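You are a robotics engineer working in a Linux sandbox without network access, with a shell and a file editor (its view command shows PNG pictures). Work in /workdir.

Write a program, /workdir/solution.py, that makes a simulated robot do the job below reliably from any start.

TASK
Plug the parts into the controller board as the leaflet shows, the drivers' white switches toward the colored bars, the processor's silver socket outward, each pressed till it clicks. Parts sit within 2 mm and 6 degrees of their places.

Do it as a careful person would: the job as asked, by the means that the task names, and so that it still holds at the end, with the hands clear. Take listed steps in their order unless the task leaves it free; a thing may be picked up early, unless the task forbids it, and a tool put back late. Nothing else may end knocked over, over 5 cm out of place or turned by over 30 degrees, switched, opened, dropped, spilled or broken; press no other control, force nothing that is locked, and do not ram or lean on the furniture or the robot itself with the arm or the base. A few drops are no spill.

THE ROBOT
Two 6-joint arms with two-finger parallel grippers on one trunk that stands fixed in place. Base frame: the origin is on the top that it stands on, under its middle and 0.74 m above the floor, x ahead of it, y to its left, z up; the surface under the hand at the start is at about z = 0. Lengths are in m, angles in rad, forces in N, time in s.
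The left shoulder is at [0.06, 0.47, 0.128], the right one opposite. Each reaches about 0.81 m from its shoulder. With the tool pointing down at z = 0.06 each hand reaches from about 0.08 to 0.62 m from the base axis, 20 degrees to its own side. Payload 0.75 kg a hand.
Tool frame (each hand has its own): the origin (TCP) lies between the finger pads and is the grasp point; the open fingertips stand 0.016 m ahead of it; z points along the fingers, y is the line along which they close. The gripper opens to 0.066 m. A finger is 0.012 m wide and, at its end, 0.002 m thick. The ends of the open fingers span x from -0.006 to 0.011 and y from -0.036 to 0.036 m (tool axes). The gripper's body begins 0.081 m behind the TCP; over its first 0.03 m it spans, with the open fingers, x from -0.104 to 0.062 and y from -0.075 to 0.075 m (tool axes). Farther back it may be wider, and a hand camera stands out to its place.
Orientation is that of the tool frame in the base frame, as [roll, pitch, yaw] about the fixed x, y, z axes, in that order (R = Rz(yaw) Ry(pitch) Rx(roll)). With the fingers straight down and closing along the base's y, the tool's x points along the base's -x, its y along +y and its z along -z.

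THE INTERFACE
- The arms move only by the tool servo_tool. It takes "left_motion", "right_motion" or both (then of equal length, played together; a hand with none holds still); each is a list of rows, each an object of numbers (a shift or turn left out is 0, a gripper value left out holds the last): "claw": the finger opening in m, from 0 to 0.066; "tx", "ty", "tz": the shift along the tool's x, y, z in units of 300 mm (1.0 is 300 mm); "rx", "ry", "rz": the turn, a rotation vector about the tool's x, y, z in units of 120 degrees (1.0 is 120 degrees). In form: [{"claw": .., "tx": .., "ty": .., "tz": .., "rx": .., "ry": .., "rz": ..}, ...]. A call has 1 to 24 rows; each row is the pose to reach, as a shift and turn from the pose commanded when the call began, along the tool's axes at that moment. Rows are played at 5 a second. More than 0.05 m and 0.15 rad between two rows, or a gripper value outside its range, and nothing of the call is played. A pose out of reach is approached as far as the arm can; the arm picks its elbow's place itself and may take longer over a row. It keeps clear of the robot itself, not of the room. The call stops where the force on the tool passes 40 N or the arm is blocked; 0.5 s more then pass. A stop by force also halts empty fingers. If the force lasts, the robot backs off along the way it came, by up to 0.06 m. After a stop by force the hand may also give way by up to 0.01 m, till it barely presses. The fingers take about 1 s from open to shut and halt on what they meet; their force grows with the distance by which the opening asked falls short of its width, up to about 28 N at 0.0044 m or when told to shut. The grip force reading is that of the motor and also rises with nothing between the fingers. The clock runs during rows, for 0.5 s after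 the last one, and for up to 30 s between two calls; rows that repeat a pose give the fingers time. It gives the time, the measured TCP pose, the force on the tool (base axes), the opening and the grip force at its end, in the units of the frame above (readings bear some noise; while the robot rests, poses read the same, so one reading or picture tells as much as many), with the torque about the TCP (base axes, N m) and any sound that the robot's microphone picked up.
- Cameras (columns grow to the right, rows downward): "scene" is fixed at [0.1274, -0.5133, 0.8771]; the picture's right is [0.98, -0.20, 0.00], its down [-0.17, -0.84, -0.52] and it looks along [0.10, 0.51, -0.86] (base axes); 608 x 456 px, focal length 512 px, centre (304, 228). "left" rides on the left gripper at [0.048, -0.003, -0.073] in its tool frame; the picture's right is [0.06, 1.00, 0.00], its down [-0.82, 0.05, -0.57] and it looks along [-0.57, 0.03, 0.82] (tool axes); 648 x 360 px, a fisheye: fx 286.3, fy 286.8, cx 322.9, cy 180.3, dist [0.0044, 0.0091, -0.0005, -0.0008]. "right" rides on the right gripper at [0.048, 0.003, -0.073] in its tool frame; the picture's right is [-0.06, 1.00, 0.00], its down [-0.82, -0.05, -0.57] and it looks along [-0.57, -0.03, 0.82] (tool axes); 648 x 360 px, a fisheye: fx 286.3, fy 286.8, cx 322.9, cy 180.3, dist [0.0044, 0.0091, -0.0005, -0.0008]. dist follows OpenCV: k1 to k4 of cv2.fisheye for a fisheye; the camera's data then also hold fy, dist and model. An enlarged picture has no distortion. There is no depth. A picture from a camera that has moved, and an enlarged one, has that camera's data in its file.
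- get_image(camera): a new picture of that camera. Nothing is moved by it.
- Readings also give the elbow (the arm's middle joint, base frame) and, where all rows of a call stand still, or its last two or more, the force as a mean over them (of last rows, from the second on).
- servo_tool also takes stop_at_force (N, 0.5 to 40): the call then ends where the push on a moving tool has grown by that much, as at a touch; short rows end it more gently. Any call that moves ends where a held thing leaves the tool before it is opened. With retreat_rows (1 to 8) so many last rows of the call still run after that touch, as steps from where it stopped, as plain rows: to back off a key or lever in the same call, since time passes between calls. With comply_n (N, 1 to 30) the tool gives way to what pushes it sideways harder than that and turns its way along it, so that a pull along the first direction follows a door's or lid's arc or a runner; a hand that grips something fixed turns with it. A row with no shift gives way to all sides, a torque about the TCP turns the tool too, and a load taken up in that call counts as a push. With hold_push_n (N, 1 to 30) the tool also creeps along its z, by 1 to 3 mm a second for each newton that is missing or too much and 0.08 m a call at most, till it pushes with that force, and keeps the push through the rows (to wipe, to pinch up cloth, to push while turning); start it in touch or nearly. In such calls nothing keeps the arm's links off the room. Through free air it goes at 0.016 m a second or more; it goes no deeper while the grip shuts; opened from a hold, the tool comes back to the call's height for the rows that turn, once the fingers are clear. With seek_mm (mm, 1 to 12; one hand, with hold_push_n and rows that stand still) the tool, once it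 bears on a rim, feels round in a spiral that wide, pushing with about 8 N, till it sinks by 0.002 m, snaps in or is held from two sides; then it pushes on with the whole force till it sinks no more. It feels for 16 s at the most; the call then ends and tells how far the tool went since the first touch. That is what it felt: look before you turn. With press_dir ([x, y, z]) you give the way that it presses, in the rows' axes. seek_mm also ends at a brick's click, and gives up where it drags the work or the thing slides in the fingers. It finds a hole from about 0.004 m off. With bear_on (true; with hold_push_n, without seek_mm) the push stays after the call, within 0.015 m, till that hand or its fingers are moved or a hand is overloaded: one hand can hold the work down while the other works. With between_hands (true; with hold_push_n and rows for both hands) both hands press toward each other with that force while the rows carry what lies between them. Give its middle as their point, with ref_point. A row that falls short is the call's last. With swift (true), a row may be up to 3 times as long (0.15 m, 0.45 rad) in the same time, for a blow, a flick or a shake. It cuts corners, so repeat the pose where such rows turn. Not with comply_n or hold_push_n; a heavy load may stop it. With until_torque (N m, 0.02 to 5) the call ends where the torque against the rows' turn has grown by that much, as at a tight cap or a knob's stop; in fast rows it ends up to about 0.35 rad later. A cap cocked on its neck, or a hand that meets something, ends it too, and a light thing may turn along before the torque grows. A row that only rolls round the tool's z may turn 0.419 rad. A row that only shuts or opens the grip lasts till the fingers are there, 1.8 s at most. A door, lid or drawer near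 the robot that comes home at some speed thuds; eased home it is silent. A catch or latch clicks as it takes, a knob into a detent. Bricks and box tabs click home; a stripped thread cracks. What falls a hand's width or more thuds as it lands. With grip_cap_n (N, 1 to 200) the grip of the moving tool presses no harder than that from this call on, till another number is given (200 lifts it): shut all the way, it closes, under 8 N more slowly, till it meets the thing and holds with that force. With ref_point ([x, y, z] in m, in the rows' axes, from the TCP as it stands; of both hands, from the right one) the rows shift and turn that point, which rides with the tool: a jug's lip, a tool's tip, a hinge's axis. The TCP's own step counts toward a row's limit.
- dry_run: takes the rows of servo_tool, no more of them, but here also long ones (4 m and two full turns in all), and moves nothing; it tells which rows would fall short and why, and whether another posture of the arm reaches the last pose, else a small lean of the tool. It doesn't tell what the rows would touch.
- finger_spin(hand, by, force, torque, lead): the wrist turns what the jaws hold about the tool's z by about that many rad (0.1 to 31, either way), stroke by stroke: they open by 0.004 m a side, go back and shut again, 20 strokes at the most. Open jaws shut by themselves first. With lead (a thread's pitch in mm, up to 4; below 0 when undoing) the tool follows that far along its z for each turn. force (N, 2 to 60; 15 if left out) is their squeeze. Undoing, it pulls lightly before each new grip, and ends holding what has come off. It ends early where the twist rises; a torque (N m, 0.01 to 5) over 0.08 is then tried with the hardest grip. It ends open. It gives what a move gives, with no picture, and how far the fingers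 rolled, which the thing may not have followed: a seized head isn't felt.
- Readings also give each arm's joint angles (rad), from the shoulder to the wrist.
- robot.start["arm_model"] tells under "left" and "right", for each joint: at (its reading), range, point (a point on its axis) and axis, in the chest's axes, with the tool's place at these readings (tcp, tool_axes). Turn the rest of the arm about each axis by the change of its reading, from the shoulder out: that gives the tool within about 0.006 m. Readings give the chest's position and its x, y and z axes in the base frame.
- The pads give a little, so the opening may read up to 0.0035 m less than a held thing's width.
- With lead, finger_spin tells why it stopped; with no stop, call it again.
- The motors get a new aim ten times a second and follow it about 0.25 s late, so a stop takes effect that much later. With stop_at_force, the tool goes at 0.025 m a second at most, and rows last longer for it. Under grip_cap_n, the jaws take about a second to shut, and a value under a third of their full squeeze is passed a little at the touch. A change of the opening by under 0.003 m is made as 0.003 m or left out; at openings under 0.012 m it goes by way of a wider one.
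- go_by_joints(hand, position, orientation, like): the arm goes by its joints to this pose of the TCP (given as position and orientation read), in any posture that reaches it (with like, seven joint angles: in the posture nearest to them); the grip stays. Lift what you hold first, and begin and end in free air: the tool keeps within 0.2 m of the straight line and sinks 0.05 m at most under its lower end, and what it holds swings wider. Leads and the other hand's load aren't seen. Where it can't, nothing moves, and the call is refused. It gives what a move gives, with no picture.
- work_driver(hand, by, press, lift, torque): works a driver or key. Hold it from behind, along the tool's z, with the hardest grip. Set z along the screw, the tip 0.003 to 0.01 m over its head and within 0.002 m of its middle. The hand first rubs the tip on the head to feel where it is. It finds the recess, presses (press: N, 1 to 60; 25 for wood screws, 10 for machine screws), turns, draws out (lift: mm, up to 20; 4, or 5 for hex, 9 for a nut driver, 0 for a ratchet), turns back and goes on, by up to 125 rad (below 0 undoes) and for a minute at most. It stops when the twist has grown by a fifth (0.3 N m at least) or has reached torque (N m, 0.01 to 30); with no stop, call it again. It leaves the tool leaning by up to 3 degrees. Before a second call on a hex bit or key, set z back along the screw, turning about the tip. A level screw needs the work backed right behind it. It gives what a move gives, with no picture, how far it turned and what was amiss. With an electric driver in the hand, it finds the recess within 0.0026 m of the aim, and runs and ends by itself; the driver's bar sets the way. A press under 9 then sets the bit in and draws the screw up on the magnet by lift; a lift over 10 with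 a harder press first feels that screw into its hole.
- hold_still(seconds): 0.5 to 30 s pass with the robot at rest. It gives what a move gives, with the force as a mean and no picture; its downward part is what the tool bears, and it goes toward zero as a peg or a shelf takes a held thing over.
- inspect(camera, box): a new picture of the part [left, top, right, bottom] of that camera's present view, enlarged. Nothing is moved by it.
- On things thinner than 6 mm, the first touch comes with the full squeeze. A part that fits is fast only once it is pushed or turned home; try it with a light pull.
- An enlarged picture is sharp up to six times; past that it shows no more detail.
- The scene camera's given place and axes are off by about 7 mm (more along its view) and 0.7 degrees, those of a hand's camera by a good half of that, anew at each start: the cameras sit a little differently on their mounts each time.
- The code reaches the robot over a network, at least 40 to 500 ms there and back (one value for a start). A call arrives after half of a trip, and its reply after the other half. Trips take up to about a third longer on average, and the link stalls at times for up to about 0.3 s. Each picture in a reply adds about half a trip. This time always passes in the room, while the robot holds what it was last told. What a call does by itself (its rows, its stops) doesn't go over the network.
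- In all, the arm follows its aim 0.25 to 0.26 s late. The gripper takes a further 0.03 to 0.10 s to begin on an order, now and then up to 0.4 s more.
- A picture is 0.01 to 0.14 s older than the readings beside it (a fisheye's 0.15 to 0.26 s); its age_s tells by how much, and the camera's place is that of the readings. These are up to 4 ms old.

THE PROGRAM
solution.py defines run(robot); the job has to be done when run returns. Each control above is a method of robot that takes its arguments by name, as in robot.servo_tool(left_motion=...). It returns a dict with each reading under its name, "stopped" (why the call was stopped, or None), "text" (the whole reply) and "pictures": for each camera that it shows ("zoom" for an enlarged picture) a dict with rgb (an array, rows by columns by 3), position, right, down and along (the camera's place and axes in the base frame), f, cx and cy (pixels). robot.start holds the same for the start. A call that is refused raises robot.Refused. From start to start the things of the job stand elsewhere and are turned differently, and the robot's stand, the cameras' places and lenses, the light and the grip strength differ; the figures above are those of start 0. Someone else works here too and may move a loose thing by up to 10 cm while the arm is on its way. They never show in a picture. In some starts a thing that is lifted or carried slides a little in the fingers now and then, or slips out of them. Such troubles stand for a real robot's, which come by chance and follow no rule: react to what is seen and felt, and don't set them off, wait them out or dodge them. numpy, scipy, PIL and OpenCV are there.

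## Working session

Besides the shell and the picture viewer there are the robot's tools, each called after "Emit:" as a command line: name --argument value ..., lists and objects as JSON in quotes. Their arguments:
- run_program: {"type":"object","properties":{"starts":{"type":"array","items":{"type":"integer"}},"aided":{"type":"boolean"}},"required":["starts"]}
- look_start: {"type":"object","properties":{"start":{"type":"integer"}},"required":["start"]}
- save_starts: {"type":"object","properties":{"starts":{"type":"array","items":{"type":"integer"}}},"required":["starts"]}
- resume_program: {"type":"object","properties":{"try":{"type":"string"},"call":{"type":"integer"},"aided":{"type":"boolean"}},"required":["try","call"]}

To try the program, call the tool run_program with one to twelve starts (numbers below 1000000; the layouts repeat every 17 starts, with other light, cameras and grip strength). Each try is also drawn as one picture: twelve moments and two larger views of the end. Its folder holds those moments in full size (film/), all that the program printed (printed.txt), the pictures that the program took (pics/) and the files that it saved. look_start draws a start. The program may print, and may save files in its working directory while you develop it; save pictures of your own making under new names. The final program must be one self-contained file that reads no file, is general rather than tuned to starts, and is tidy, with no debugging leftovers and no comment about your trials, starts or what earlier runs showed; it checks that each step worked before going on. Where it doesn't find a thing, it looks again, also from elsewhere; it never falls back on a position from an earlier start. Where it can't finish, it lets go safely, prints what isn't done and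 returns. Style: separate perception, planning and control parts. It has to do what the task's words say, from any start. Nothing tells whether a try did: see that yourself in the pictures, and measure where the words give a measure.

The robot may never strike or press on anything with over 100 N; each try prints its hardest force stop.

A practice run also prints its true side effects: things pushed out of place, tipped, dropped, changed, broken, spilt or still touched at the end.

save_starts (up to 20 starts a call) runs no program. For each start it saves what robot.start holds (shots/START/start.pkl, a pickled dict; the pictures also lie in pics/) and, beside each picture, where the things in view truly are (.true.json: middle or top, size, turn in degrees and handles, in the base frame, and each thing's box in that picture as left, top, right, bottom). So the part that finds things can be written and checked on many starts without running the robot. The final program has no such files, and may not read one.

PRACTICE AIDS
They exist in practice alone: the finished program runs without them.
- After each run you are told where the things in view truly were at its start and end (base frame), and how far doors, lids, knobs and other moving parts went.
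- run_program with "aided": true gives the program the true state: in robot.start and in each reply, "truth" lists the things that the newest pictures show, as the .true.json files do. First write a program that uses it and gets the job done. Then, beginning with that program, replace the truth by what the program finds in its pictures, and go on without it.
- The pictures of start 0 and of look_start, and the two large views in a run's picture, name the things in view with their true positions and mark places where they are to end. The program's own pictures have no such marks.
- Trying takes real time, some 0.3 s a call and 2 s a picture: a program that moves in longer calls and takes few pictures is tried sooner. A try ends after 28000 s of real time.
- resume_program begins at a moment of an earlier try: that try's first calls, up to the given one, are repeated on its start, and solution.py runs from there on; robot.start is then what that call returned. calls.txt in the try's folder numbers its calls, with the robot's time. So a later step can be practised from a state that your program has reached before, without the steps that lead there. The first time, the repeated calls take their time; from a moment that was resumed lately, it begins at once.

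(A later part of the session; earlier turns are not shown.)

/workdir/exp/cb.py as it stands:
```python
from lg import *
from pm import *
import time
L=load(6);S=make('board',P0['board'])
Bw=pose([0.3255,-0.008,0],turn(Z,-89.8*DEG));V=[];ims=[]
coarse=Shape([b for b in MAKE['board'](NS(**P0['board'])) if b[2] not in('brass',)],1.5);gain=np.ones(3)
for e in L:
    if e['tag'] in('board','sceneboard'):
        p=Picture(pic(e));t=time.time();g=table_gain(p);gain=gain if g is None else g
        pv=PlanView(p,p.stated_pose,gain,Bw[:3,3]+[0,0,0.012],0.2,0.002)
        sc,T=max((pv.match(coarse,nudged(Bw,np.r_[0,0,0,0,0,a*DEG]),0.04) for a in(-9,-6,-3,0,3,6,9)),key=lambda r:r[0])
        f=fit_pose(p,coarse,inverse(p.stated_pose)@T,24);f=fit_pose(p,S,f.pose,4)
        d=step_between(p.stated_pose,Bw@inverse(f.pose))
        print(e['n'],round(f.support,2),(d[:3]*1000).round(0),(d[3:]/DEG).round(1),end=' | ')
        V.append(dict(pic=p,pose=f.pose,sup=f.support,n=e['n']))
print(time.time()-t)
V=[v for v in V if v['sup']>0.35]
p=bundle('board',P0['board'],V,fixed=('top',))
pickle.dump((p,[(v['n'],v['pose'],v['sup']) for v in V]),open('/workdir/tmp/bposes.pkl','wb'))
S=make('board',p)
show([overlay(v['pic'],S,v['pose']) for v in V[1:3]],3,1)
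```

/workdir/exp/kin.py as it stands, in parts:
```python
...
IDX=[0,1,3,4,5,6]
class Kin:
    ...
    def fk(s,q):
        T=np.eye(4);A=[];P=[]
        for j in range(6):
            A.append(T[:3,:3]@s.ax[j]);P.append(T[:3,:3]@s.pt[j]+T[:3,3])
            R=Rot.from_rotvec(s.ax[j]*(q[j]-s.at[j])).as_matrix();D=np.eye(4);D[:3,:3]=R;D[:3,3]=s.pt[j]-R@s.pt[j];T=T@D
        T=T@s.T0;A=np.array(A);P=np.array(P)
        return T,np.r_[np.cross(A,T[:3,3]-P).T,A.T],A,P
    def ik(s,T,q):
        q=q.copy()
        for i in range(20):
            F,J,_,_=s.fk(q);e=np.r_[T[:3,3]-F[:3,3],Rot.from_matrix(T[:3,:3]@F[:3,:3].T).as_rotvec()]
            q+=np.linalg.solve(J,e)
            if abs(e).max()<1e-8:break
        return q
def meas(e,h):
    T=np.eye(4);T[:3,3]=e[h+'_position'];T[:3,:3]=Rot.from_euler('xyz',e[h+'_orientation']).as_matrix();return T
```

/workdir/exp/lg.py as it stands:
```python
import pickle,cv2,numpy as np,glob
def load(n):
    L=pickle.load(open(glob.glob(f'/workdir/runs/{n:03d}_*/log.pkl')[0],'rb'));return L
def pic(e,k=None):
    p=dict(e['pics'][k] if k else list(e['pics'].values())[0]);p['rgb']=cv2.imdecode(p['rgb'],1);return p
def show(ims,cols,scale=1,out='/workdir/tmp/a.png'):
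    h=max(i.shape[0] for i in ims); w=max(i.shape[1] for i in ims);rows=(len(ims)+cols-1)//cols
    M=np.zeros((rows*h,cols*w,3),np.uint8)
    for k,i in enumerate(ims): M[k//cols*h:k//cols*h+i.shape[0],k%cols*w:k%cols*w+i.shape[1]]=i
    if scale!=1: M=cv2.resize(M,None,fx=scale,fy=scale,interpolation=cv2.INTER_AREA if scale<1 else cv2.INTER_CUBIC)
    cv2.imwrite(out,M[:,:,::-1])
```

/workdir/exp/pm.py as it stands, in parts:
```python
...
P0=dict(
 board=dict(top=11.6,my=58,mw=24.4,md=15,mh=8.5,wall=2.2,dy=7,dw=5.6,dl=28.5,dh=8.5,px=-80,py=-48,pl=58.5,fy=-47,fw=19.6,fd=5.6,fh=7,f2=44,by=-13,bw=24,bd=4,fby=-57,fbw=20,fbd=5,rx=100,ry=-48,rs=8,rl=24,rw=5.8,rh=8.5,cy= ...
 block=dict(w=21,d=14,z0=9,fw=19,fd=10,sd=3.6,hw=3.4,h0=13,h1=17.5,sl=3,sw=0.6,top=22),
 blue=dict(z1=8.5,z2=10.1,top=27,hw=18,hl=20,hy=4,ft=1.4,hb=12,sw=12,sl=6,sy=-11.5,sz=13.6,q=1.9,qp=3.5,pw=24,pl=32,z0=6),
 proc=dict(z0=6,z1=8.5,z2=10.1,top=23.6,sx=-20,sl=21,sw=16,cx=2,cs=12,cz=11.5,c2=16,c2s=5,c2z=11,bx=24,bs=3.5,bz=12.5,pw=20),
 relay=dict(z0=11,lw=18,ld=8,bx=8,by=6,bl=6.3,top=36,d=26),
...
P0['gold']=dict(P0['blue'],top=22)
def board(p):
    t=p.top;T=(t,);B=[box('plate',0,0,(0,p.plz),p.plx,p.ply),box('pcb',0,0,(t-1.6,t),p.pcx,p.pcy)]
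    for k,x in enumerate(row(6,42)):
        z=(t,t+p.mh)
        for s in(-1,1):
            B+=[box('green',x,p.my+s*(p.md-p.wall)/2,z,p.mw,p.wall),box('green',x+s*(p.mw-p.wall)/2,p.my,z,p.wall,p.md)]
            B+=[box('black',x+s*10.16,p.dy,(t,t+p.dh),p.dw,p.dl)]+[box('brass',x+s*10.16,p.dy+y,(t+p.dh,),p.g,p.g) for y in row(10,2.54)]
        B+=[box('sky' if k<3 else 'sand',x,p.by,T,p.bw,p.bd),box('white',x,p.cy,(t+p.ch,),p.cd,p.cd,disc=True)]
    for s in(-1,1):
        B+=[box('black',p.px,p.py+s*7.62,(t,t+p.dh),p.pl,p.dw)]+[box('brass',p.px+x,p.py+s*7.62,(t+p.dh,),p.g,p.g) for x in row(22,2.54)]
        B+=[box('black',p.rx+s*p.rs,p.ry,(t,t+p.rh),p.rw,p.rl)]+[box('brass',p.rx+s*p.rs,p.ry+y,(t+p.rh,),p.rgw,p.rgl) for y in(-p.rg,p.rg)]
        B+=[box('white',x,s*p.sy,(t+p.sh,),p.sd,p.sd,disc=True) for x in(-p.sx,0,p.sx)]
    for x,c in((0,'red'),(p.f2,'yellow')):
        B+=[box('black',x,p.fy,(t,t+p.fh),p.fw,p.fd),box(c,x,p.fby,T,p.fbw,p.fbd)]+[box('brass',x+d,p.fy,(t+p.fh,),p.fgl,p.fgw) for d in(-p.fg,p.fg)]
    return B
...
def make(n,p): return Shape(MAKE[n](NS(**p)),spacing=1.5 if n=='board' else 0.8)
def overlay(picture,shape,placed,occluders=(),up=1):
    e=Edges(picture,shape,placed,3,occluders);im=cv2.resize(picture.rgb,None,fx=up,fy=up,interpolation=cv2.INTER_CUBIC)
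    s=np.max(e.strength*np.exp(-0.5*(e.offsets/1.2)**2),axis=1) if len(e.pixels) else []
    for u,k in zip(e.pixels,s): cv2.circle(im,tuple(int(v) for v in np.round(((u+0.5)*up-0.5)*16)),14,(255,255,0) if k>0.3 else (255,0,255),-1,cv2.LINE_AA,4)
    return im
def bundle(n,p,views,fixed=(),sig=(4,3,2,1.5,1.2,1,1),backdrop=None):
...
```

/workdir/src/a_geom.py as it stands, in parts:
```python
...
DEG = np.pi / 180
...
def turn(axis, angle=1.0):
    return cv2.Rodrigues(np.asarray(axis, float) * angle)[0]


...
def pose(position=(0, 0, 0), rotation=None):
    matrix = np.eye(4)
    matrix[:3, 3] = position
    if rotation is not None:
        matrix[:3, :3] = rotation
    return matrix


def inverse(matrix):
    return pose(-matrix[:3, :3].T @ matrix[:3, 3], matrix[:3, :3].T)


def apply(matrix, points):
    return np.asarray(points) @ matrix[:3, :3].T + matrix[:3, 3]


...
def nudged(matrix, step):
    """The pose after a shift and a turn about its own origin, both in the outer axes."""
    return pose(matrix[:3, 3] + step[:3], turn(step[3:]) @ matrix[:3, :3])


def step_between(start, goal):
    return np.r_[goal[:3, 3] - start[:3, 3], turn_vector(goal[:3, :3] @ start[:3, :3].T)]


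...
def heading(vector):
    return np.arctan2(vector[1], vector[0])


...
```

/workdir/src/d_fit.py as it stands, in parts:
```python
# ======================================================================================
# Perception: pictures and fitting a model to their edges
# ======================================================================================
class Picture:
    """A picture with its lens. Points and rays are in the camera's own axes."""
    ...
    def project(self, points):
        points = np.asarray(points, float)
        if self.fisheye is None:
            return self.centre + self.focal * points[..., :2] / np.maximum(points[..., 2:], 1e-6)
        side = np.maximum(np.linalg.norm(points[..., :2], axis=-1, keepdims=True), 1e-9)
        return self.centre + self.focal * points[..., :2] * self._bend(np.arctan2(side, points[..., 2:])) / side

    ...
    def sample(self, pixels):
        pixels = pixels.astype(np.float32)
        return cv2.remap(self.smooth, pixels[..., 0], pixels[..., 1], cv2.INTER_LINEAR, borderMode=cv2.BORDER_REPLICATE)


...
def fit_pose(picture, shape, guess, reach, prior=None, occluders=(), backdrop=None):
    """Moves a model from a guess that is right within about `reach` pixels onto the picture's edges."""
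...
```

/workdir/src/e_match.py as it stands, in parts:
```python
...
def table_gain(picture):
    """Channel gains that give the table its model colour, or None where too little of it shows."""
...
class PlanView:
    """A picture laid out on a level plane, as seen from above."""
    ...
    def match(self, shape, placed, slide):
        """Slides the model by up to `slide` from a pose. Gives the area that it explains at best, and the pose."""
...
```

View /workdir/tmp/a.png

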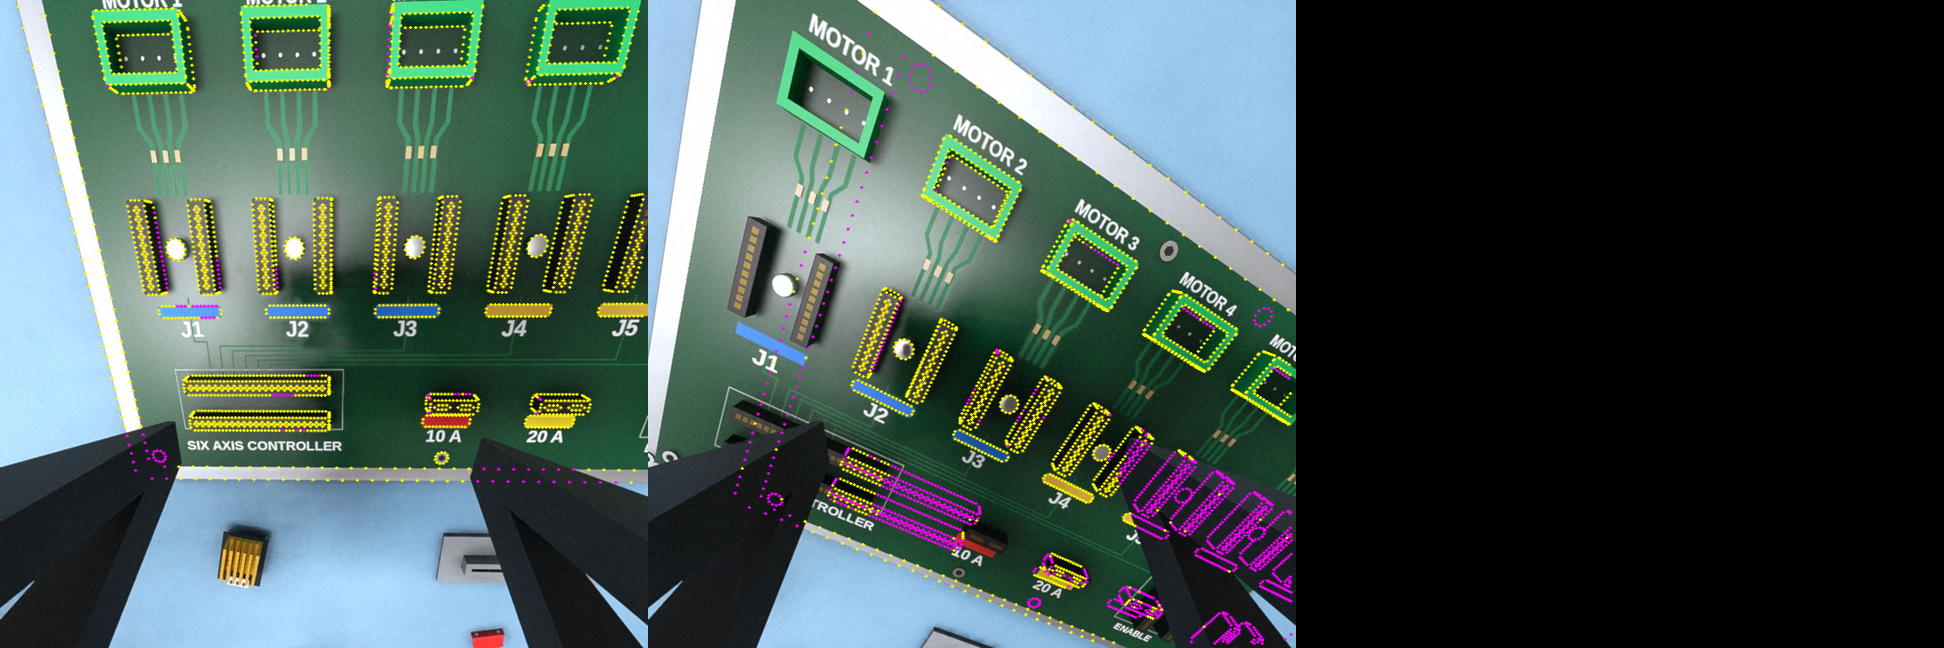

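```bash
cd /workdir; python3 - <<'E'
import re
s=open('exp/pm.py').read()
i=s.index(" board=dict(");j=s.index("\n",i)
s=s[:i]+" board=dict(top=11.6,my=58,mw=24.2,md=15.2,mh=9,wall=2.3,dy=8,dw=5.6,dl=28.2,dh=8.5,px=-80,py=-48,pl=58.7,fy=-48,fw=19.2,fd=5.6,fh=9,f2=44,by=-13,bw=24.1,bd=4.1,fby=-57,fbw=20.1,fbd=5.1,rx=100,ry=-48,rs=8,rl=23,rw=5.6,rh=11,cy=8,cd=6.5,ch=5.3,g=1.8,sx=129,sy=74,sd=5.6,sh=1.2,plz=2,rg=6,rgl=7.5,rgw=2,fg=4.7,fgl=6.4,fgw=2,pcx=270,pcy=160,plx=294,ply=184),"+s[j:]
open('exp/pm.py','w').write(s)
s=open('exp/cb.py').read()
s=s.replace("[0.3255,-0.008,0]","[0.334,0.008,0]").replace("0.04) for","0.024) for").replace("print(e['n'],round(f.support,2),(d[:3]*1000).round(0),(d[3:]/DEG).round(1),end=' | ')","")
open('exp/cb.py','w').write(s)
E
python3 exp/cb.py; cat > exp/ke.py <<'E'
from lg import *
from pm import *
from kin import Kin,IDX,meas
from scipy.optimize import least_squares
np.set_printoptions(precision=2,suppress=True,linewidth=200)
L=load(6);p,V=pickle.load(open('/workdir/tmp/bposes.pkl','rb'))
for h in('left','right'):
    K=Kin(L[0],h);D=[]
    for n,T,s in V:
        e=L[n]
        if e['kw']['camera']!=h or s<0.58: continue
        m=[x for x in L[:n] if x['call']=='servo_tool'];M=meas(m[-1],h);q=K.ik(M,np.array(m[-1][h+'_joint angles'])[IDX])
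        qp=np.array(m[-2][h+'_joint angles'])[IDX];C=inverse(M)@Picture(pic(e)).stated_pose
        F,J,A,Pt=K.fk(q)
        # gravity torque of point masses
        ms=[(0.6,2,Pt[2]),(0.5,3,Pt[3]),(0.4,4,Pt[4]),(0.9,6,F[:3,3]-0.11*F[:3,2]-0.01*F[:3,0])]
        tau=np.array([sum(mm*A[j]@np.cross(c-Pt[j],[0,0,-9.81]) for mm,k,c in ms if k>j) for j in range(6)])
        D.append((q,np.sign(q-qp),tau,C,inverse(T),J.T@np.r_[m[-1][h+'_force'],m[-1][h+'_torque']]))
    def res(x,mode):
        out=[]
        B=nudged(pose([0.334,0.008,0],turn(Z,-89.8*DEG)),np.r_[x[12:15],0,0,x[15]])
        for q,s,tau,C,Tb,tm in D:
            qq=q+x[:6]+('g' in mode)*x[16:22]*tau+('b' in mode)*x[22:28]*s+('f' in mode)*x[28:34]*tm
            d=step_between(K.fk(qq)[0]@C@pose(x[6:9],turn(x[9:12])),B@Tb);out.append(np.r_[d[:3]*1000,d[3:]/DEG*2])
        return np.r_[np.ravel(out),x/np.r_[[0.1]*6,[0.004]*3,[0.01]*3,[0.01]*3,0.03,[0.02]*6,[0.02]*6,[0.02]*6]*0.4]
    for mode in('','g','b','gb','gbf'):
        r=least_squares(res,np.zeros(34),args=(mode,),x_scale=0.01);R=r.fun[:-34].reshape(-1,6)*[1,1,1,.5,.5,.5];x=r.x
        print(h,len(D),mode,'rms',R.std(0),'off',x[:6]/DEG,'cam',x[6:9]*1000,x[9:12]/DEG,'B',x[12:15]*1000,round(x[15]/DEG,1),'\n      g',x[16:22]/DEG,'b',x[22:28]/DEG,'f',x[28:]/DEG)
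E
python3 exp/ke.py
```

```text
0.33768224716186523
board my=58.07 mw=24.24 md=15.30 mh=9.00 wall=2.32 dy=8.07 dw=5.64 dl=28.18 dh=8.44 px=-80.02 py=-47.98 pl=58.68 fy=-47.97 fw=19.23 fd=5.66 fh=8.89 f2=44.01 by=-13.03 bw=24.20 bd=4.22 fby=-57.06 fbw=20.21 fbd=5.19 rx=99.98 ry=-47.94 rs=8.00 rl=22.96 rw=5.60 rh=10.96 cy=8.04 cd=6.59 ch=5.30 g=1.83 sx=128.99 sy=73.99 sd=5.69 sh=1.22 plz=1.87 rg=6.01 rgl=7.46 rgw=1.95 fg=4.70 fgl=6.36 fgw=1.95 pcx=269.79 pcy=159.83 plx=294.99 ply=182.82 | sup [0.87 0.62 0.87 0.75 0.81 0.79 0.73 0.66 0.86 0.85 0.75 0.74 0.69 0.82
 0.83 0.8  0.77 0.7  0.8  0.71 0.8  0.77 0.62 0.67 0.7  0.78 0.62 0.67
 0.6 ]
left 14  rms [0.7  0.81 0.35 0.07 0.08 0.11] off [ 1.66  0.12  1.01 -3.92 -2.81 -4.38] cam [-1.36 -3.93  3.6 ] [-0.01 -0.12  0.03] B [ 2.66  2.08 -3.74] -0.8 
      g [0. 0. 0. 0. 0. 0.] b [0. 0. 0. 0. 0. 0.] f [0. 0. 0. 0. 0. 0.]
left 14 g rms [0.63 0.77 0.34 0.11 0.12 0.11] off [ 1.65  0.37  1.28 -3.94 -2.94 -4.38] cam [-1.34 -3.73  3.39] [-0.02 -0.11  0.04] B [ 2.8   1.89 -4.57] -0.8 
      g [ 0.   -0.01 -0.05  0.65 -0.72 -0.07] b [0. 0. 0. 0. 0. 0.] f [0. 0. 0. 0. 0. 0.]
left 14 b rms [0.67 0.79 0.33 0.06 0.09 0.1 ] off [ 1.66  0.14  1.13 -3.9  -2.96 -4.32] cam [-1.39 -4.07  3.81] [-0.02 -0.11  0.03] B [ 2.66  2.11 -4.78] -0.8 
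      g [-0. -0. -0.  0. -0. -0.] b [ 0.   -0.02 -0.02  0.04  0.03 -0.12] f [0. 0. 0. 0. 0. 0.]
left 14 gb rms [0.61 0.76 0.33 0.1  0.12 0.1 ] off [ 1.65  0.41  1.37 -3.92 -3.06 -4.33] cam [-1.37 -3.87  3.59] [-0.03 -0.11  0.04] B [ 2.81  1.91 -5.49] -0.8 
      g [ 0.   -0.02 -0.05  0.54 -0.6  -0.04] b [ 0.   -0.01 -0.02  0.04  0.03 -0.1 ] f [0. 0. 0. 0. 0. 0.]
left 14 gbf rms [0.59 0.75 0.33 0.11 0.12 0.11] off [ 1.65  0.61  1.21 -3.92 -3.11 -4.3 ] cam [-1.33 -4.04  3.91] [-0.05 -0.1   0.04] B [ 2.84  1.82 -6.34] -0.8 
      g [-0.   -0.03 -0.02  0.6  -0.42 -0.05] b [ 0.    0.03 -0.03  0.05  0.01 -0.11] f [ 0.02  0.01 -0.03 -0.22  0.05  0.05]
right 14  rms [0.24 0.65 0.18 0.31 0.11 0.23] off [ 0.4   0.11 -0.44  0.64 -2.5   0.78] cam [-0.87 -1.57  4.88] [-0.03  0.01 -0.02] B [5.95 6.76 3.04] 0.5 
      g [0. 0. 0. 0. 0. 0.] b [0. 0. 0. 0. 0. 0.] f [0. 0. 0. 0. 0. 0.]
right 14 g rms [0.26 0.63 0.18 0.3  0.11 0.23] off [ 0.39  0.23  0.69  0.65 -2.52  0.77] cam [-0.86 -2.    5.53] [-0.07  0.02 -0.03] B [6.28 7.28 1.73] 0.5 
      g [ 0.    0.   -0.28  0.12  0.38  0.16] b [0. 0. 0. 0. 0. 0.] f [0. 0. 0. 0. 0. 0.]
right 14 b rms [0.21 0.62 0.18 0.31 0.12 0.22] off [ 0.39  0.13 -0.47  0.64 -2.5   0.74] cam [-0.89 -1.43  4.64] [-0.02  0.01 -0.02] B [6.01 6.78 3.28] 0.5 
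      g [ 0.  0. -0. -0.  0.  0.] b [-0.01  0.   -0.01  0.03 -0.02 -0.05] f [0. 0. 0. 0. 0. 0.]
right 14 gb rms [0.23 0.59 0.2  0.31 0.12 0.22] off [ 0.38  0.36  0.98  0.66 -2.55  0.72] cam [-0.86 -1.93  5.39] [-0.06  0.01 -0.02] B [6.47 7.47 1.41] 0.5 
      g [-0.   -0.   -0.35  0.17  0.34  0.14] b [-0.01 -0.01 -0.02  0.03 -0.02 -0.06] f [0. 0. 0. 0. 0. 0.]
right 14 gbf rms [0.25 0.53 0.2  0.32 0.12 0.19] off [ 0.38  0.59  0.6   0.65 -2.7   0.68] cam [-0.84 -2.08  5.7 ] [-0.08  0.   -0.02] B [6.49 7.51 0.07] 0.5 
      g [ 0.   -0.02 -0.25  0.17  0.32  0.12] b [-0.01 -0.03 -0.01  0.02 -0.03  0.02] f [ 0.01 -0.01  0.03 -0.14 -0.03  0.58]
```

```bash
cd /workdir
cat > exp/cp.py <<'E'
from lg import *
from pm import *
import json,glob,sys
F=sorted(glob.glob('/workdir/runs/005_start2/pics/*zoom.png'))
def P(f):
    d=json.load(open(f[:-3]+'json'));d['rgb']=cv2.imread(f)[:,:,::-1].copy();return Picture(d)
L=load(6)
sets=dict(blue=([P(f) for f in F[0:6]],[0.475,0.295],-124),gold=([P(f) for f in F[6:12]],[0.198,0.108],-103),fuse=([P(f) for f in F[18:24]],[0.23,0.227],54),
 block=([P(f) for f in F[24:30]],[0.364,-0.186],-124),relay=([P(f) for f in F[30:36]],[0.267,-0.23],171),proc=([Picture(pic(e)) for e in L if e['tag']=='rpm'],[0.169,0.293],88))
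ims=[];out={}
for n,(pics,xy,yaw) in sets.items():
    S=make(n,P0[n]);V=[];ys=[]
    rest=np.eye(4) if n!='fuse' else pose([0,0.0095,0.0015],turn(X,87*DEG))
    for p in pics:
        pv=PlanView(p,p.stated_pose,table_gain(p),np.r_[xy,0.01],0.075,0.001)
        sc,T,a=max(((*pv.match(S,pose(np.r_[xy,0],turn(Z,(yaw+a)*DEG))@rest,0.025),a) for a in range(0,360,10)),key=lambda r:r[0])
        f=fit_pose(p,S,inverse(p.stated_pose)@T,20);V.append(dict(pic=p,pose=f.pose));ys.append((a,round(f.support,2)))
    print(n,ys)
    fixed=dict(blue=('pl',),gold=('pl',),fuse=(),block=('w',),relay=(),proc=())[n]
    out[n]=p=bundle(n,P0[n],V,fixed=fixed,sig=(6,6,5,4,4,3,3,2,2,1.5,1.2,1,1));S=make(n,p)
    v=V[-1];u=v['pic'].project(apply(v['pose'],S.middle)).astype(int);u=np.clip(u,225,423)
    ims.append(overlay(v['pic'],S,v['pose'])[u[1]-225:u[1]+225,u[0]-225:u[0]+225])
show(ims,3,1.1)
E
rm -f tmp/a.png; python3 exp/cp.py
```

```text
blue [(10, 0.56), (10, 0.77), (10, 0.77), (10, 0.71), (10, 0.46), (10, 0.71)]
blue z1=9.49? z2=9.56? top=26.49? hw=18.09 hl=21.02 hy=4.51 ft=1.51 hb=11.37? sw=12.12 sl=6.05 sy=-12.02 sz=13.51? q=1.68 qp=3.49 pw=23.90 z0=6.78? | sup [0.86 0.86 0.89 0.79 0.59 0.77]
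gold [(10, 0.65), (10, 0.6), (10, 0.75), (10, 0.77), (0, 0.74), (20, 0.44)]
gold z1=8.39? z2=9.84? top=21.86? hw=18.12 hl=21.02 hy=4.50 ft=1.51 hb=12.53? sw=12.13 sl=6.09 sy=-12.06 sz=13.84? q=1.63 qp=3.51 pw=24.00 z0=5.74? | sup [0.81 0.84 0.88 0.9  0.85 0.9 ]
fuse [(10, 0.86), (10, 0.59), (10, 0.8), (10, 0.81), (10, 0.87), (10, 0.73)]
fuse z0=7.17 z1=19.53 top=19.76 w=18.03 d=5.16 rd=4.74 bx=4.67 bw=5.29 | sup [0.87 0.55 0.76 0.74 0.81 0.77]
block [(0, 0.72), (180, 0.7), (0, 0.78), (0, 0.61), (0, 0.64), (0, 0.72)]
block d=13.89 z0=7.68 fw=18.87 fd=9.76 sd=3.72 hw=3.35 h0=11.20 h1=16.25 sl=3.00? sw=0.66 top=21.55 | sup [0.78 0.86 0.85 0.75 0.78 0.76]
relay [(0, 0.72), (0, 0.68), (0, 0.57), (0, 0.63), (0, 0.63), (160, 0.29)]
relay z0=10.21 lw=18.45 ld=8.25 bx=7.93 by=6.12 bl=6.52 top=35.85 d=25.75 | sup [0.8  0.7  0.66 0.71 0.7  0.72]
proc [(10, 0.51), (10, 0.51), (10, 0.5), (10, 0.69), (10, 0.64), (10, 0.52), (10, 0.73)]
proc z0=7.15? z1=9.67? z2=9.73? top=23.20? sx=-20.60 sl=20.88 sw=15.80 cx=3.91 cs=11.99 cz=10.98? c2=18.49 c2s=5.70 c2z=10.49? bx=24.95 bs=4.13 bz=11.98? pw=19.63 | sup [0.68 0.74 0.76 0.76 0.82 0.72 0.79]
```

View /workdir/tmp/a.png

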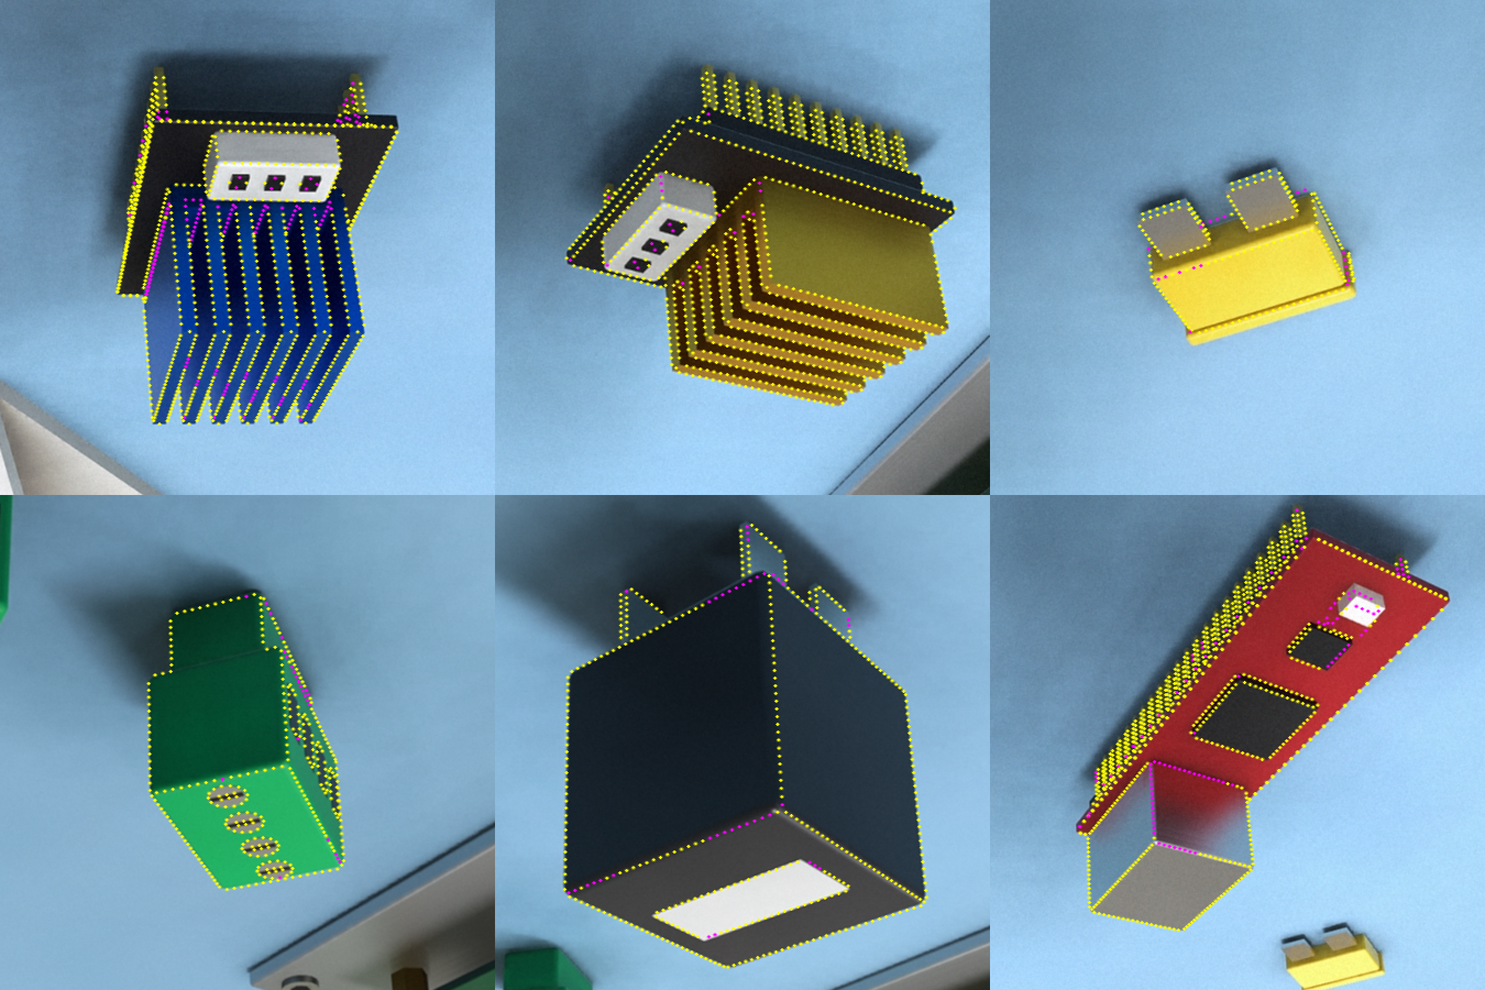

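```bash
cd /workdir; python3 - <<'E'
s=open('exp/pm.py').read()
def rep(name,new):
    global s
    i=s.index(f" {name}=dict(");j=s.index("\n",i);s=s[:i]+f" {name}=dict({new}),"+s[j:]
rep('block','w=21,d=14,z0=8,fw=19,fd=10,sd=3.7,hw=3.4,h0=11.6,h1=16.6,sl=3,sw=0.66,top=22')
rep('blue','z1=8.5,z2=10.1,top=27.1,hw=18,hl=21,hy=4.5,ft=1.5,hb=12.6,sw=12,sl=6,sy=-12,sz=14.1,q=1.65,qp=3.5,pw=24,pl=32,z0=6')
rep('proc','z0=6,z1=8.5,z2=10.1,top=23.6,sx=-20.5,sl=21,sw=16,cx=4,cs=12,cz=11.4,c2=17.5,c2s=5,c2z=11.1,bx=25,bs=3.6,bz=12.6,pw=20')
rep('relay','z0=10.5,lw=18.3,ld=8.2,bx=8,by=6,bl=6.3,top=36,d=26')
rep('fuse','z0=6.5,z1=17,top=19,w=18,d=4.8,rd=5.4,bx=4.7,bw=5.2')
s=s.replace("top=22)\ndef board","top=22.1)\ndef board")
open('exp/pm.py','w').write(s)
s=open('exp/cp.py').read()
s=s.replace("blue=('pl',),gold=('pl',),fuse=(),block=('w',),relay=(),proc=())","blue=('pl','z0','z1','z2'),gold=('pl','z0','z1','z2'),fuse=(),block=('w',),relay=(),proc=('z0','z1','z2'))").replace("(6,6,5,4,4,3,3,2,2,1.5,1.2,1,1)","(3,3,2,2,2,1.5,1.5,1.2,1,1,1)").replace("print(n,ys)","")
s+='''
im=[]
for v in V_fuse:
    u=v['pic'].project(apply(v['pose'],[0,0,0.01])).astype(int);im.append(overlay(v['pic'],make('fuse',out['fuse']),v['pose'],up=2)[2*u[1]-260:2*u[1]+260,2*u[0]-260:2*u[0]+260])
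show(im[:3],3,1)
'''
s=s.replace("    v=V[-1]","    if n=='fuse':V_fuse=V\n    v=V[-1]")
open('exp/cp.py','w').write(s)
E
rm -f tmp/a.png; python3 exp/cp.py
cat > exp/fg.py <<'E'
from lg import *
from pm import *
from kin import meas
np.set_printoptions(precision=1,suppress=True,linewidth=200)
acc=[];ims=[]
for s in range(17):
    st=pickle.load(open(f'/workdir/shots/{s}/start.pkl','rb'))
    for h in('left','right'):
        p=Picture(st['pictures'][h]);C=inverse(meas(st,h))@p.stated_pose
        for sg in(-1,1):
            g=np.mgrid[0:500,0:400];W=np.stack([(g[1]-200)*0.0002,np.full(g[0].shape,sg*0.033),(150-g[0])*0.0002],-1)
            im=p.sample(p.project(apply(inverse(C),W)));acc.append((im.max(2)<62)*1.0)
    if s<2:print(C[:3,3]*1000,C[:3,:3].round(3).tolist())
m=(np.mean(acc,0)*255).astype(np.uint8);m=np.dstack([m]*3)
for k in range(-40,41,10): cv2.line(m,(200+k*5,0),(200+k*5,499),(255,0,0),1);cv2.putText(m,str(k),(202+k*5,12),0,0.4,(255,255,0))
for k in range(-60,31,10): cv2.line(m,(0,150-k*5),(399,150-k*5),(255,0,0),1);cv2.putText(m,str(k),(2,148-k*5),0,0.4,(255,255,0))
L=load(6);own=[pic(e)['rgb'] for e in L if e['tag']=='own']
a=cv2.imread('/workdir/tmp/a.png')[:,:,::-1]
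show([m,cv2.resize(np.clip(own[0]**0.6*9,0,255).astype(np.uint8),(500,500)),cv2.resize(np.clip(own[2]**0.6*9,0,255).astype(np.uint8),(500,500))]+[cv2.resize(a[:,k*520:k*520+520],(500,500)) for k in range(3)],3,1)
E
python3 exp/fg.py
```

```text
blue top=27.02 hw=18.14 hl=21.06 hy=4.50 ft=1.52 hb=12.72 sw=12.14 sl=6.03 sy=-12.07 sz=14.09 q=1.69 qp=3.50 pw=23.94 | sup [0.86 0.88 0.89 0.84 0.58 0.8 ]
gold top=22.10 hw=18.13 hl=21.03 hy=4.50 ft=1.51 hb=12.77 sw=12.14 sl=6.09 sy=-12.07 sz=14.07 q=1.62 qp=3.51 pw=23.96 | sup [0.81 0.84 0.87 0.9  0.86 0.9 ]
fuse z0=6.93 z1=17.32 top=19.57 w=18.04 d=4.60 rd=5.17 bx=4.68 bw=5.32 | sup [0.86 0.48 0.75 0.8  0.9  0.79]
block d=13.89 z0=7.68 fw=18.86 fd=9.75 sd=3.72 hw=3.35 h0=11.20 h1=16.25 sl=3.00? sw=0.66 top=21.55 | sup [0.78 0.86 0.84 0.74 0.78 0.76]
relay z0=10.20 lw=18.44 ld=8.25 bx=7.93 by=6.12 bl=6.52 top=35.86 d=25.73 | sup [0.8  0.7  0.66 0.71 0.7  0.72]
proc top=23.49 sx=-20.57 sl=20.95 sw=15.83 cx=3.97 cs=12.03 cz=11.31 c2=18.54 c2s=5.68 c2z=10.76 bx=26.00 bs=4.17 bz=12.18 pw=19.63 | sup [0.77 0.73 0.72 0.82 0.81 0.85 0.86]
[ 47.5   3.1 -73.5] [[-0.061, -0.816, -0.574], [0.998, -0.05, -0.034], [-0.001, -0.575, 0.818]]
[ 47.6   2.9 -73.5] [[-0.058, -0.816, -0.575], [0.998, -0.048, -0.033], [-0.001, -0.576, 0.817]]
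```

View /workdir/tmp/a.png

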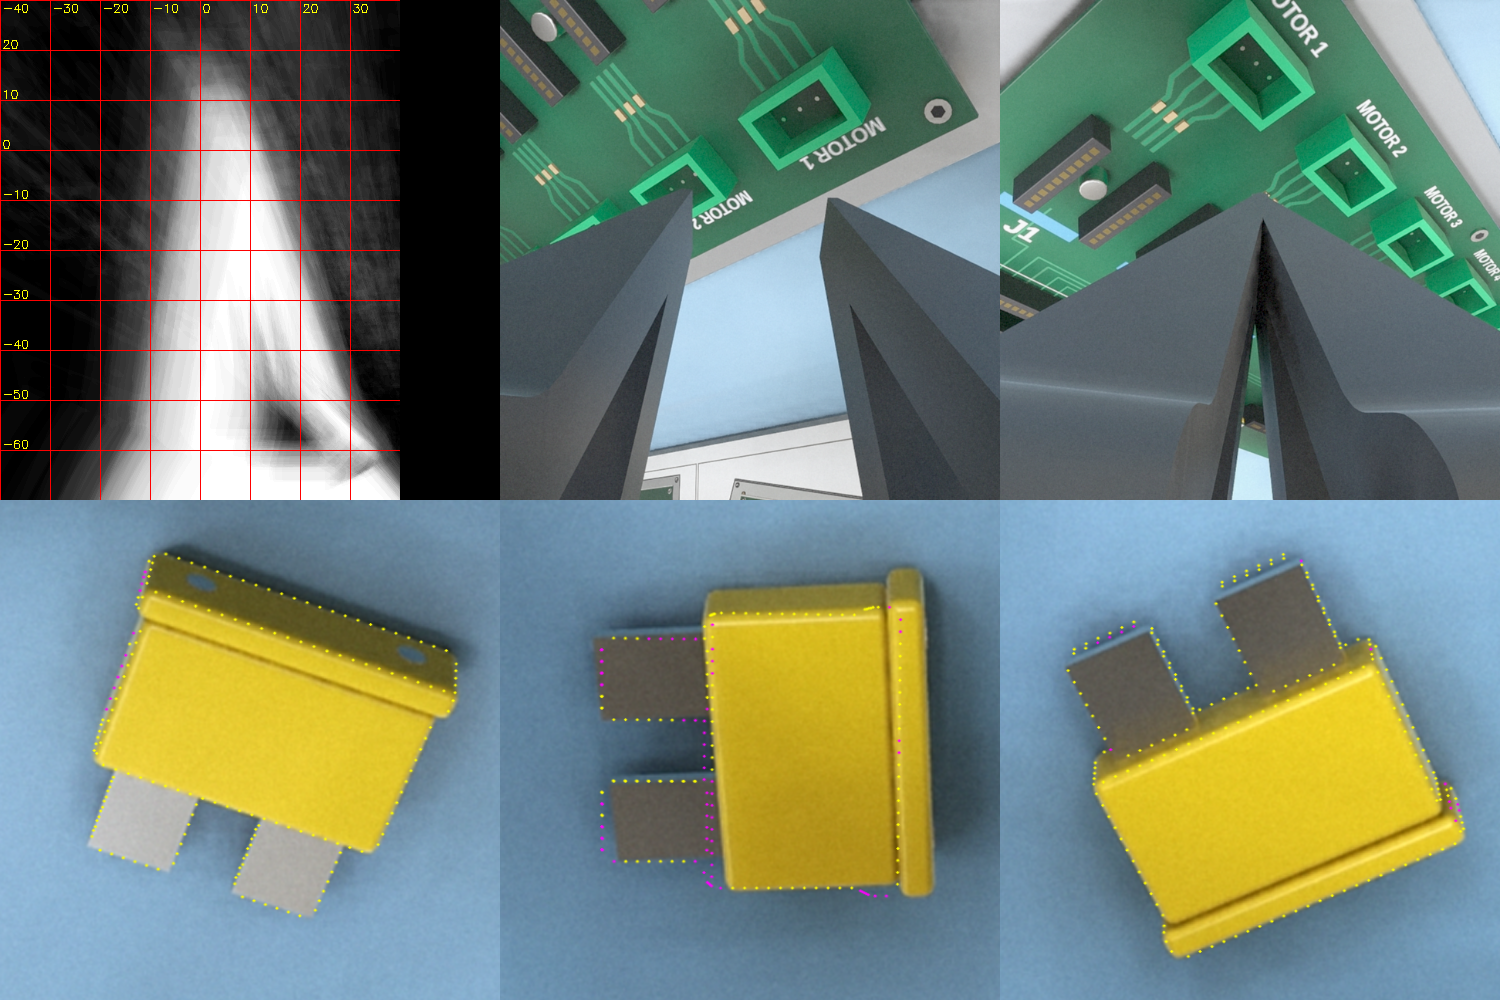

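```bash
cd /workdir
cat > src/c_models.py <<'E'


def pin_rows(count, half_gap, along_x):
    """Two header strips with their pins, under a small circuit board."""
    boxes = []
    for side in (-half_gap, half_gap):
        parts = [("black", 0, (6, 8.5), 2.54 * count, 2.5)] + [("brass", at, (0, 6), 0.8, 0.8) for at in row(count, 2.54)]
        for colour, at, z, length, width in parts:
            boxes.append(box(colour, at, side, z, length, width) if along_x else box(colour, side, at, z, width, length))
    return boxes


def block_boxes():
    boxes = [box("green", 0, 0, (7.8, 21.7), 21, 13.9, 0.8), box("green", 0, 0, (0, 7.8), 18.9, 9.8, 0.6)]
    for x in row(4, 5.08):
        boxes += [box("steel", x, 0, (21.7,), 3.7, 3.7, disc=True), box("black", x, 0, (21.7,), 0.66, 3)]
        boxes += [box("black", x, y, (11.3, 16.4), 3.4, 0) for y in (-6.95, 6.95)]
    return boxes


def driver_boxes(colour, top):
    return ([box("black", 0, 0, (8.5, 10.1), 24, 32), box(colour, 0, 4.5, (10.1, 12.7), 18.1, 21),
             box("white", 0, -12.05, (10.1, 14.1), 12.1, 6.05, 0.4)]
            + [box(colour, x, 4.5, (12.7, top), 1.5, 21) for x in row(6, 3.32)]
            + [box("black", x, -12.05, (14.1,), 1.65, 1.65) for x in row(3, 3.5)] + pin_rows(10, 10.16, False))


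def processor_boxes():
    return [box("red", 0, 0, (8.5, 10.1), 62, 19.7), box("steel", -20.55, 0, (10.1, 23.5), 21, 15.9, 0.4),
            box("black", 4, 0, (10.1, 11.3), 12, 12), box("black", 18.5, 0, (10.1, 10.9), 5.7, 5.7),
            box("white", 26, 0, (10.1, 12.2), 4.1, 4.1)] + pin_rows(22, 7.62, True)


def relay_boxes():
    return ([box("black", 0, 0, (10.1, 35.9), 25.9, 25.8, 1.0), box("white", 0, 0, (35.9,), 18.3, 8.2)]
            + [box("steel", x, y, (0, 10.1), 0.8, 6.4) for x in (-8, 8) for y in (-6, 6)])


def fuse_boxes(colour):
    return ([box(colour, 0, 0, (6.6, 16.9), 18, 4.6, 0.6), box(colour, 0, 0, (16.9, 19.1), 19.1, 5.2, 0.6)]
            + [box("steel", x, 0, (0, 6.6), 5.3, 0.7) for x in (-4.7, 4.7)])


PCB_TOP = 11.6
COLUMNS = row(6, 42)


def board_boxes(contacts=True):
    """The board's frame: x from J1 to J6, y toward the motor sockets, z up from the table."""
    level = (PCB_TOP,)
    boxes = [box("plate", 0, 0, (0, 2), 294, 184), box("pcb", 0, 0, (PCB_TOP - 1.6, PCB_TOP), 269.8, 159.8)]
    boxes += [box("white", x, y, (PCB_TOP + 1.2,), 5.6, 5.6, disc=True) for x in (-129, 0, 129) for y in (-74, 74)]

    def socket(x, y, size, height, holes, hole_size):
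        boxes.append(box("black", x, y, (PCB_TOP, PCB_TOP + height), *size))
        if contacts:
            boxes.extend(box("brass", x + a, y + b, (PCB_TOP + height,), *hole_size) for a, b in holes)

    for number, x in enumerate(COLUMNS):
        boxes += [box("sky" if number < 3 else "sand", x, -13, level, 24.15, 4.15),
                  box("white", x, 8, (PCB_TOP + 5.3,), 6.5, 6.5, disc=True)]
        for side in (-1, 1):
            wall = (PCB_TOP, PCB_TOP + 9)
            boxes += [box("green", x, 58 + side * 6.47, wall, 24.2, 2.3), box("green", x + side * 10.95, 58, wall, 2.3, 15.24)]
            socket(x + side * 10.16, 8, (5.6, 28.2), 8.5, [(0, b) for b in row(10, 2.54)], (1.8, 1.8))
    for side in (-1, 1):
        socket(-80, -48 + side * 7.62, (58.7, 5.6), 8.5, [(a, 0) for a in row(22, 2.54)], (1.8, 1.8))
        socket(100 + side * 8, -48, (5.6, 23), 11, [(0, -6), (0, 6)], (2, 7.5))
    for x, colour in ((0, "red"), (44, "yellow")):
        socket(x, -48, (19.2, 5.6), 9, [(-4.7, 0), (4.7, 0)], (6.4, 2))
        boxes.append(box(colour, x, -57, level, 20.15, 5.15))
    return boxes
E
cat > src/h_chain.py <<'E'


# ======================================================================================
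# Planning: the arm's kinematics
# ======================================================================================

def about_x(angle):
    cos, sin = np.cos(angle), np.sin(angle)
    return np.array([[1, 0, 0], [0, cos, -sin], [0, sin, cos]])


def about_y(angle):
    cos, sin = np.cos(angle), np.sin(angle)
    return np.array([[cos, 0, sin], [0, 1, 0], [-sin, 0, cos]])


def about_z(angle):
    cos, sin = np.cos(angle), np.sin(angle)
    return np.array([[cos, -sin, 0], [sin, cos, 0], [0, 0, 1]])


POINTING_DOWN = np.diag([-1.0, 1, -1])


class Chain:
    """An arm by its angles: azimuth, upper arm's rise, elbow's bend, forearm roll, wrist pitch, hand roll."""

    FLANGE = np.array([[0, 0, 1.0], [0, 1, 0], [-1, 0, 0]])
    LOW = np.array([-2.9, 0.2, 0.2, -1.7, 0.25, -2.98])
    HIGH = np.array([2.9, 2.6, 2.8, 1.7, 2.14, 2.98])

    def __init__(self, model, chest):
        points = np.array(model["point"]) + chest
        self.shoulder = points[1]
        self.upper = np.linalg.norm(points[3] - points[1])
        self.fore = np.linalg.norm(points[5] - points[3])
        self.hand = np.linalg.norm(np.array(model["tcp"]) + chest - points[5])

    def forward(self, angles):
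        upper = about_z(angles[0]) @ about_y(-angles[1])
        fore = upper @ about_y(angles[2])
        hand = fore @ about_x(angles[3]) @ about_y(angles[4]) @ about_x(angles[5])
        tip = self.shoulder + self.upper * upper[:, 0] + self.fore * fore[:, 0] + self.hand * hand[:, 0]
        return pose(tip, hand @ self.FLANGE)

    def angles(self, tool):
        """The angles for a pose. Beyond the arm's reach the elbow's bend comes out below zero."""
        wrist = tool[:3, 3] - self.hand * tool[:3, 2] - self.shoulder
        span = np.linalg.norm(wrist)
        cosine = (span ** 2 - self.upper ** 2 - self.fore ** 2) / (2 * self.upper * self.fore)
        bend = np.arccos(max(cosine, -1)) if cosine <= 1 else -np.arccosh(cosine)
        rise = np.arcsin(wrist[2] / span) + np.arctan2(self.fore * np.sin(bend), self.upper + self.fore * np.cos(bend))
        hand = (about_z(heading(wrist)) @ about_y(bend - rise)).T @ tool[:3, :3] @ self.FLANGE.T
        return np.array([heading(wrist), rise, bend, np.arctan2(hand[1, 0], -hand[2, 0]),
                         np.arccos(np.clip(hand[0, 0], -1, 1)), np.arctan2(hand[0, 1], hand[0, 2])])

    def room(self, angles):
        """How far the joint nearest to a limit is from it."""
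        return min(np.min(angles - self.LOW), np.min(self.HIGH - angles))

    def jacobian(self, angles):
        here = self.forward(angles)
        return np.stack([step_between(here, self.forward(angles + step)) for step in np.eye(6) * 1e-5], axis=1) / 1e-5
E
cat > exp/tk.py <<'E'
from lg import *
exec(''.join(open('/workdir/src/'+f).read() for f in ('a_geom.py','h_chain.py')))
from kin import meas,IDX
np.set_printoptions(precision=3,suppress=True,linewidth=200)
L=load(6)
for h in('left','right'):
    C=Chain(L[0]['arm_model'][h],np.array(L[0]['chest position']));print(C.shoulder,C.upper,C.fore,C.hand)
    D=[]
    for e in L:
        if e['call']=='servo_tool':
            M=meas(e,h);q=C.angles(M);assert np.abs(C.forward(q)-M).max()<1e-6 or q[2]<0,(q,M)
            D.append(np.r_[q,np.array(e[h+'_joint angles'])[IDX]])
    D=np.array(D)
    for j in range(6):
        s=np.sign(np.polyfit(D[:,j],D[:,6+j],1)[0]);r=D[:,6+j]-s*D[:,j];print(j,s,np.median(r).round(4),r.std().round(4),D[:,j].min().round(2),D[:,j].max().round(2),end=' | ')
    print()
E
python3 exp/tk.py
```

```text
[0.06  0.47  0.128] 0.3059204144871669 0.300004899959984 0.19973449877274585
0 -1.0 -0.0002 0.0007 -1.67 0.08 | 1 -1.0 1.3747 0.0058 0.27 2.28 | 2 1.0 0.1963 0.0114 -0.05 2.71 | 3 -1.0 -0.0003 0.001 -0.5 0.56 | 4 1.0 0.0002 0.0059 0.56 1.96 | 5 -1.0 -0.001 0.0011 -2.48 3.04 | 
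[ 0.06  -0.47   0.128] 0.30586629431828544 0.30004734626388546 0.19965500244171194
0 1.0 0.0005 0.0007 0.27 1.14 | 1 -1.0 1.3752 0.0012 0.28 1.74 | 2 1.0 0.1958 0.002 0.07 1.68 | 3 1.0 0.0002 0.001 -0.29 0.53 | 4 1.0 0.0005 0.0015 0.64 1.84 | 5 1.0 0.0 0.0008 -2.03 2.39 | 
```

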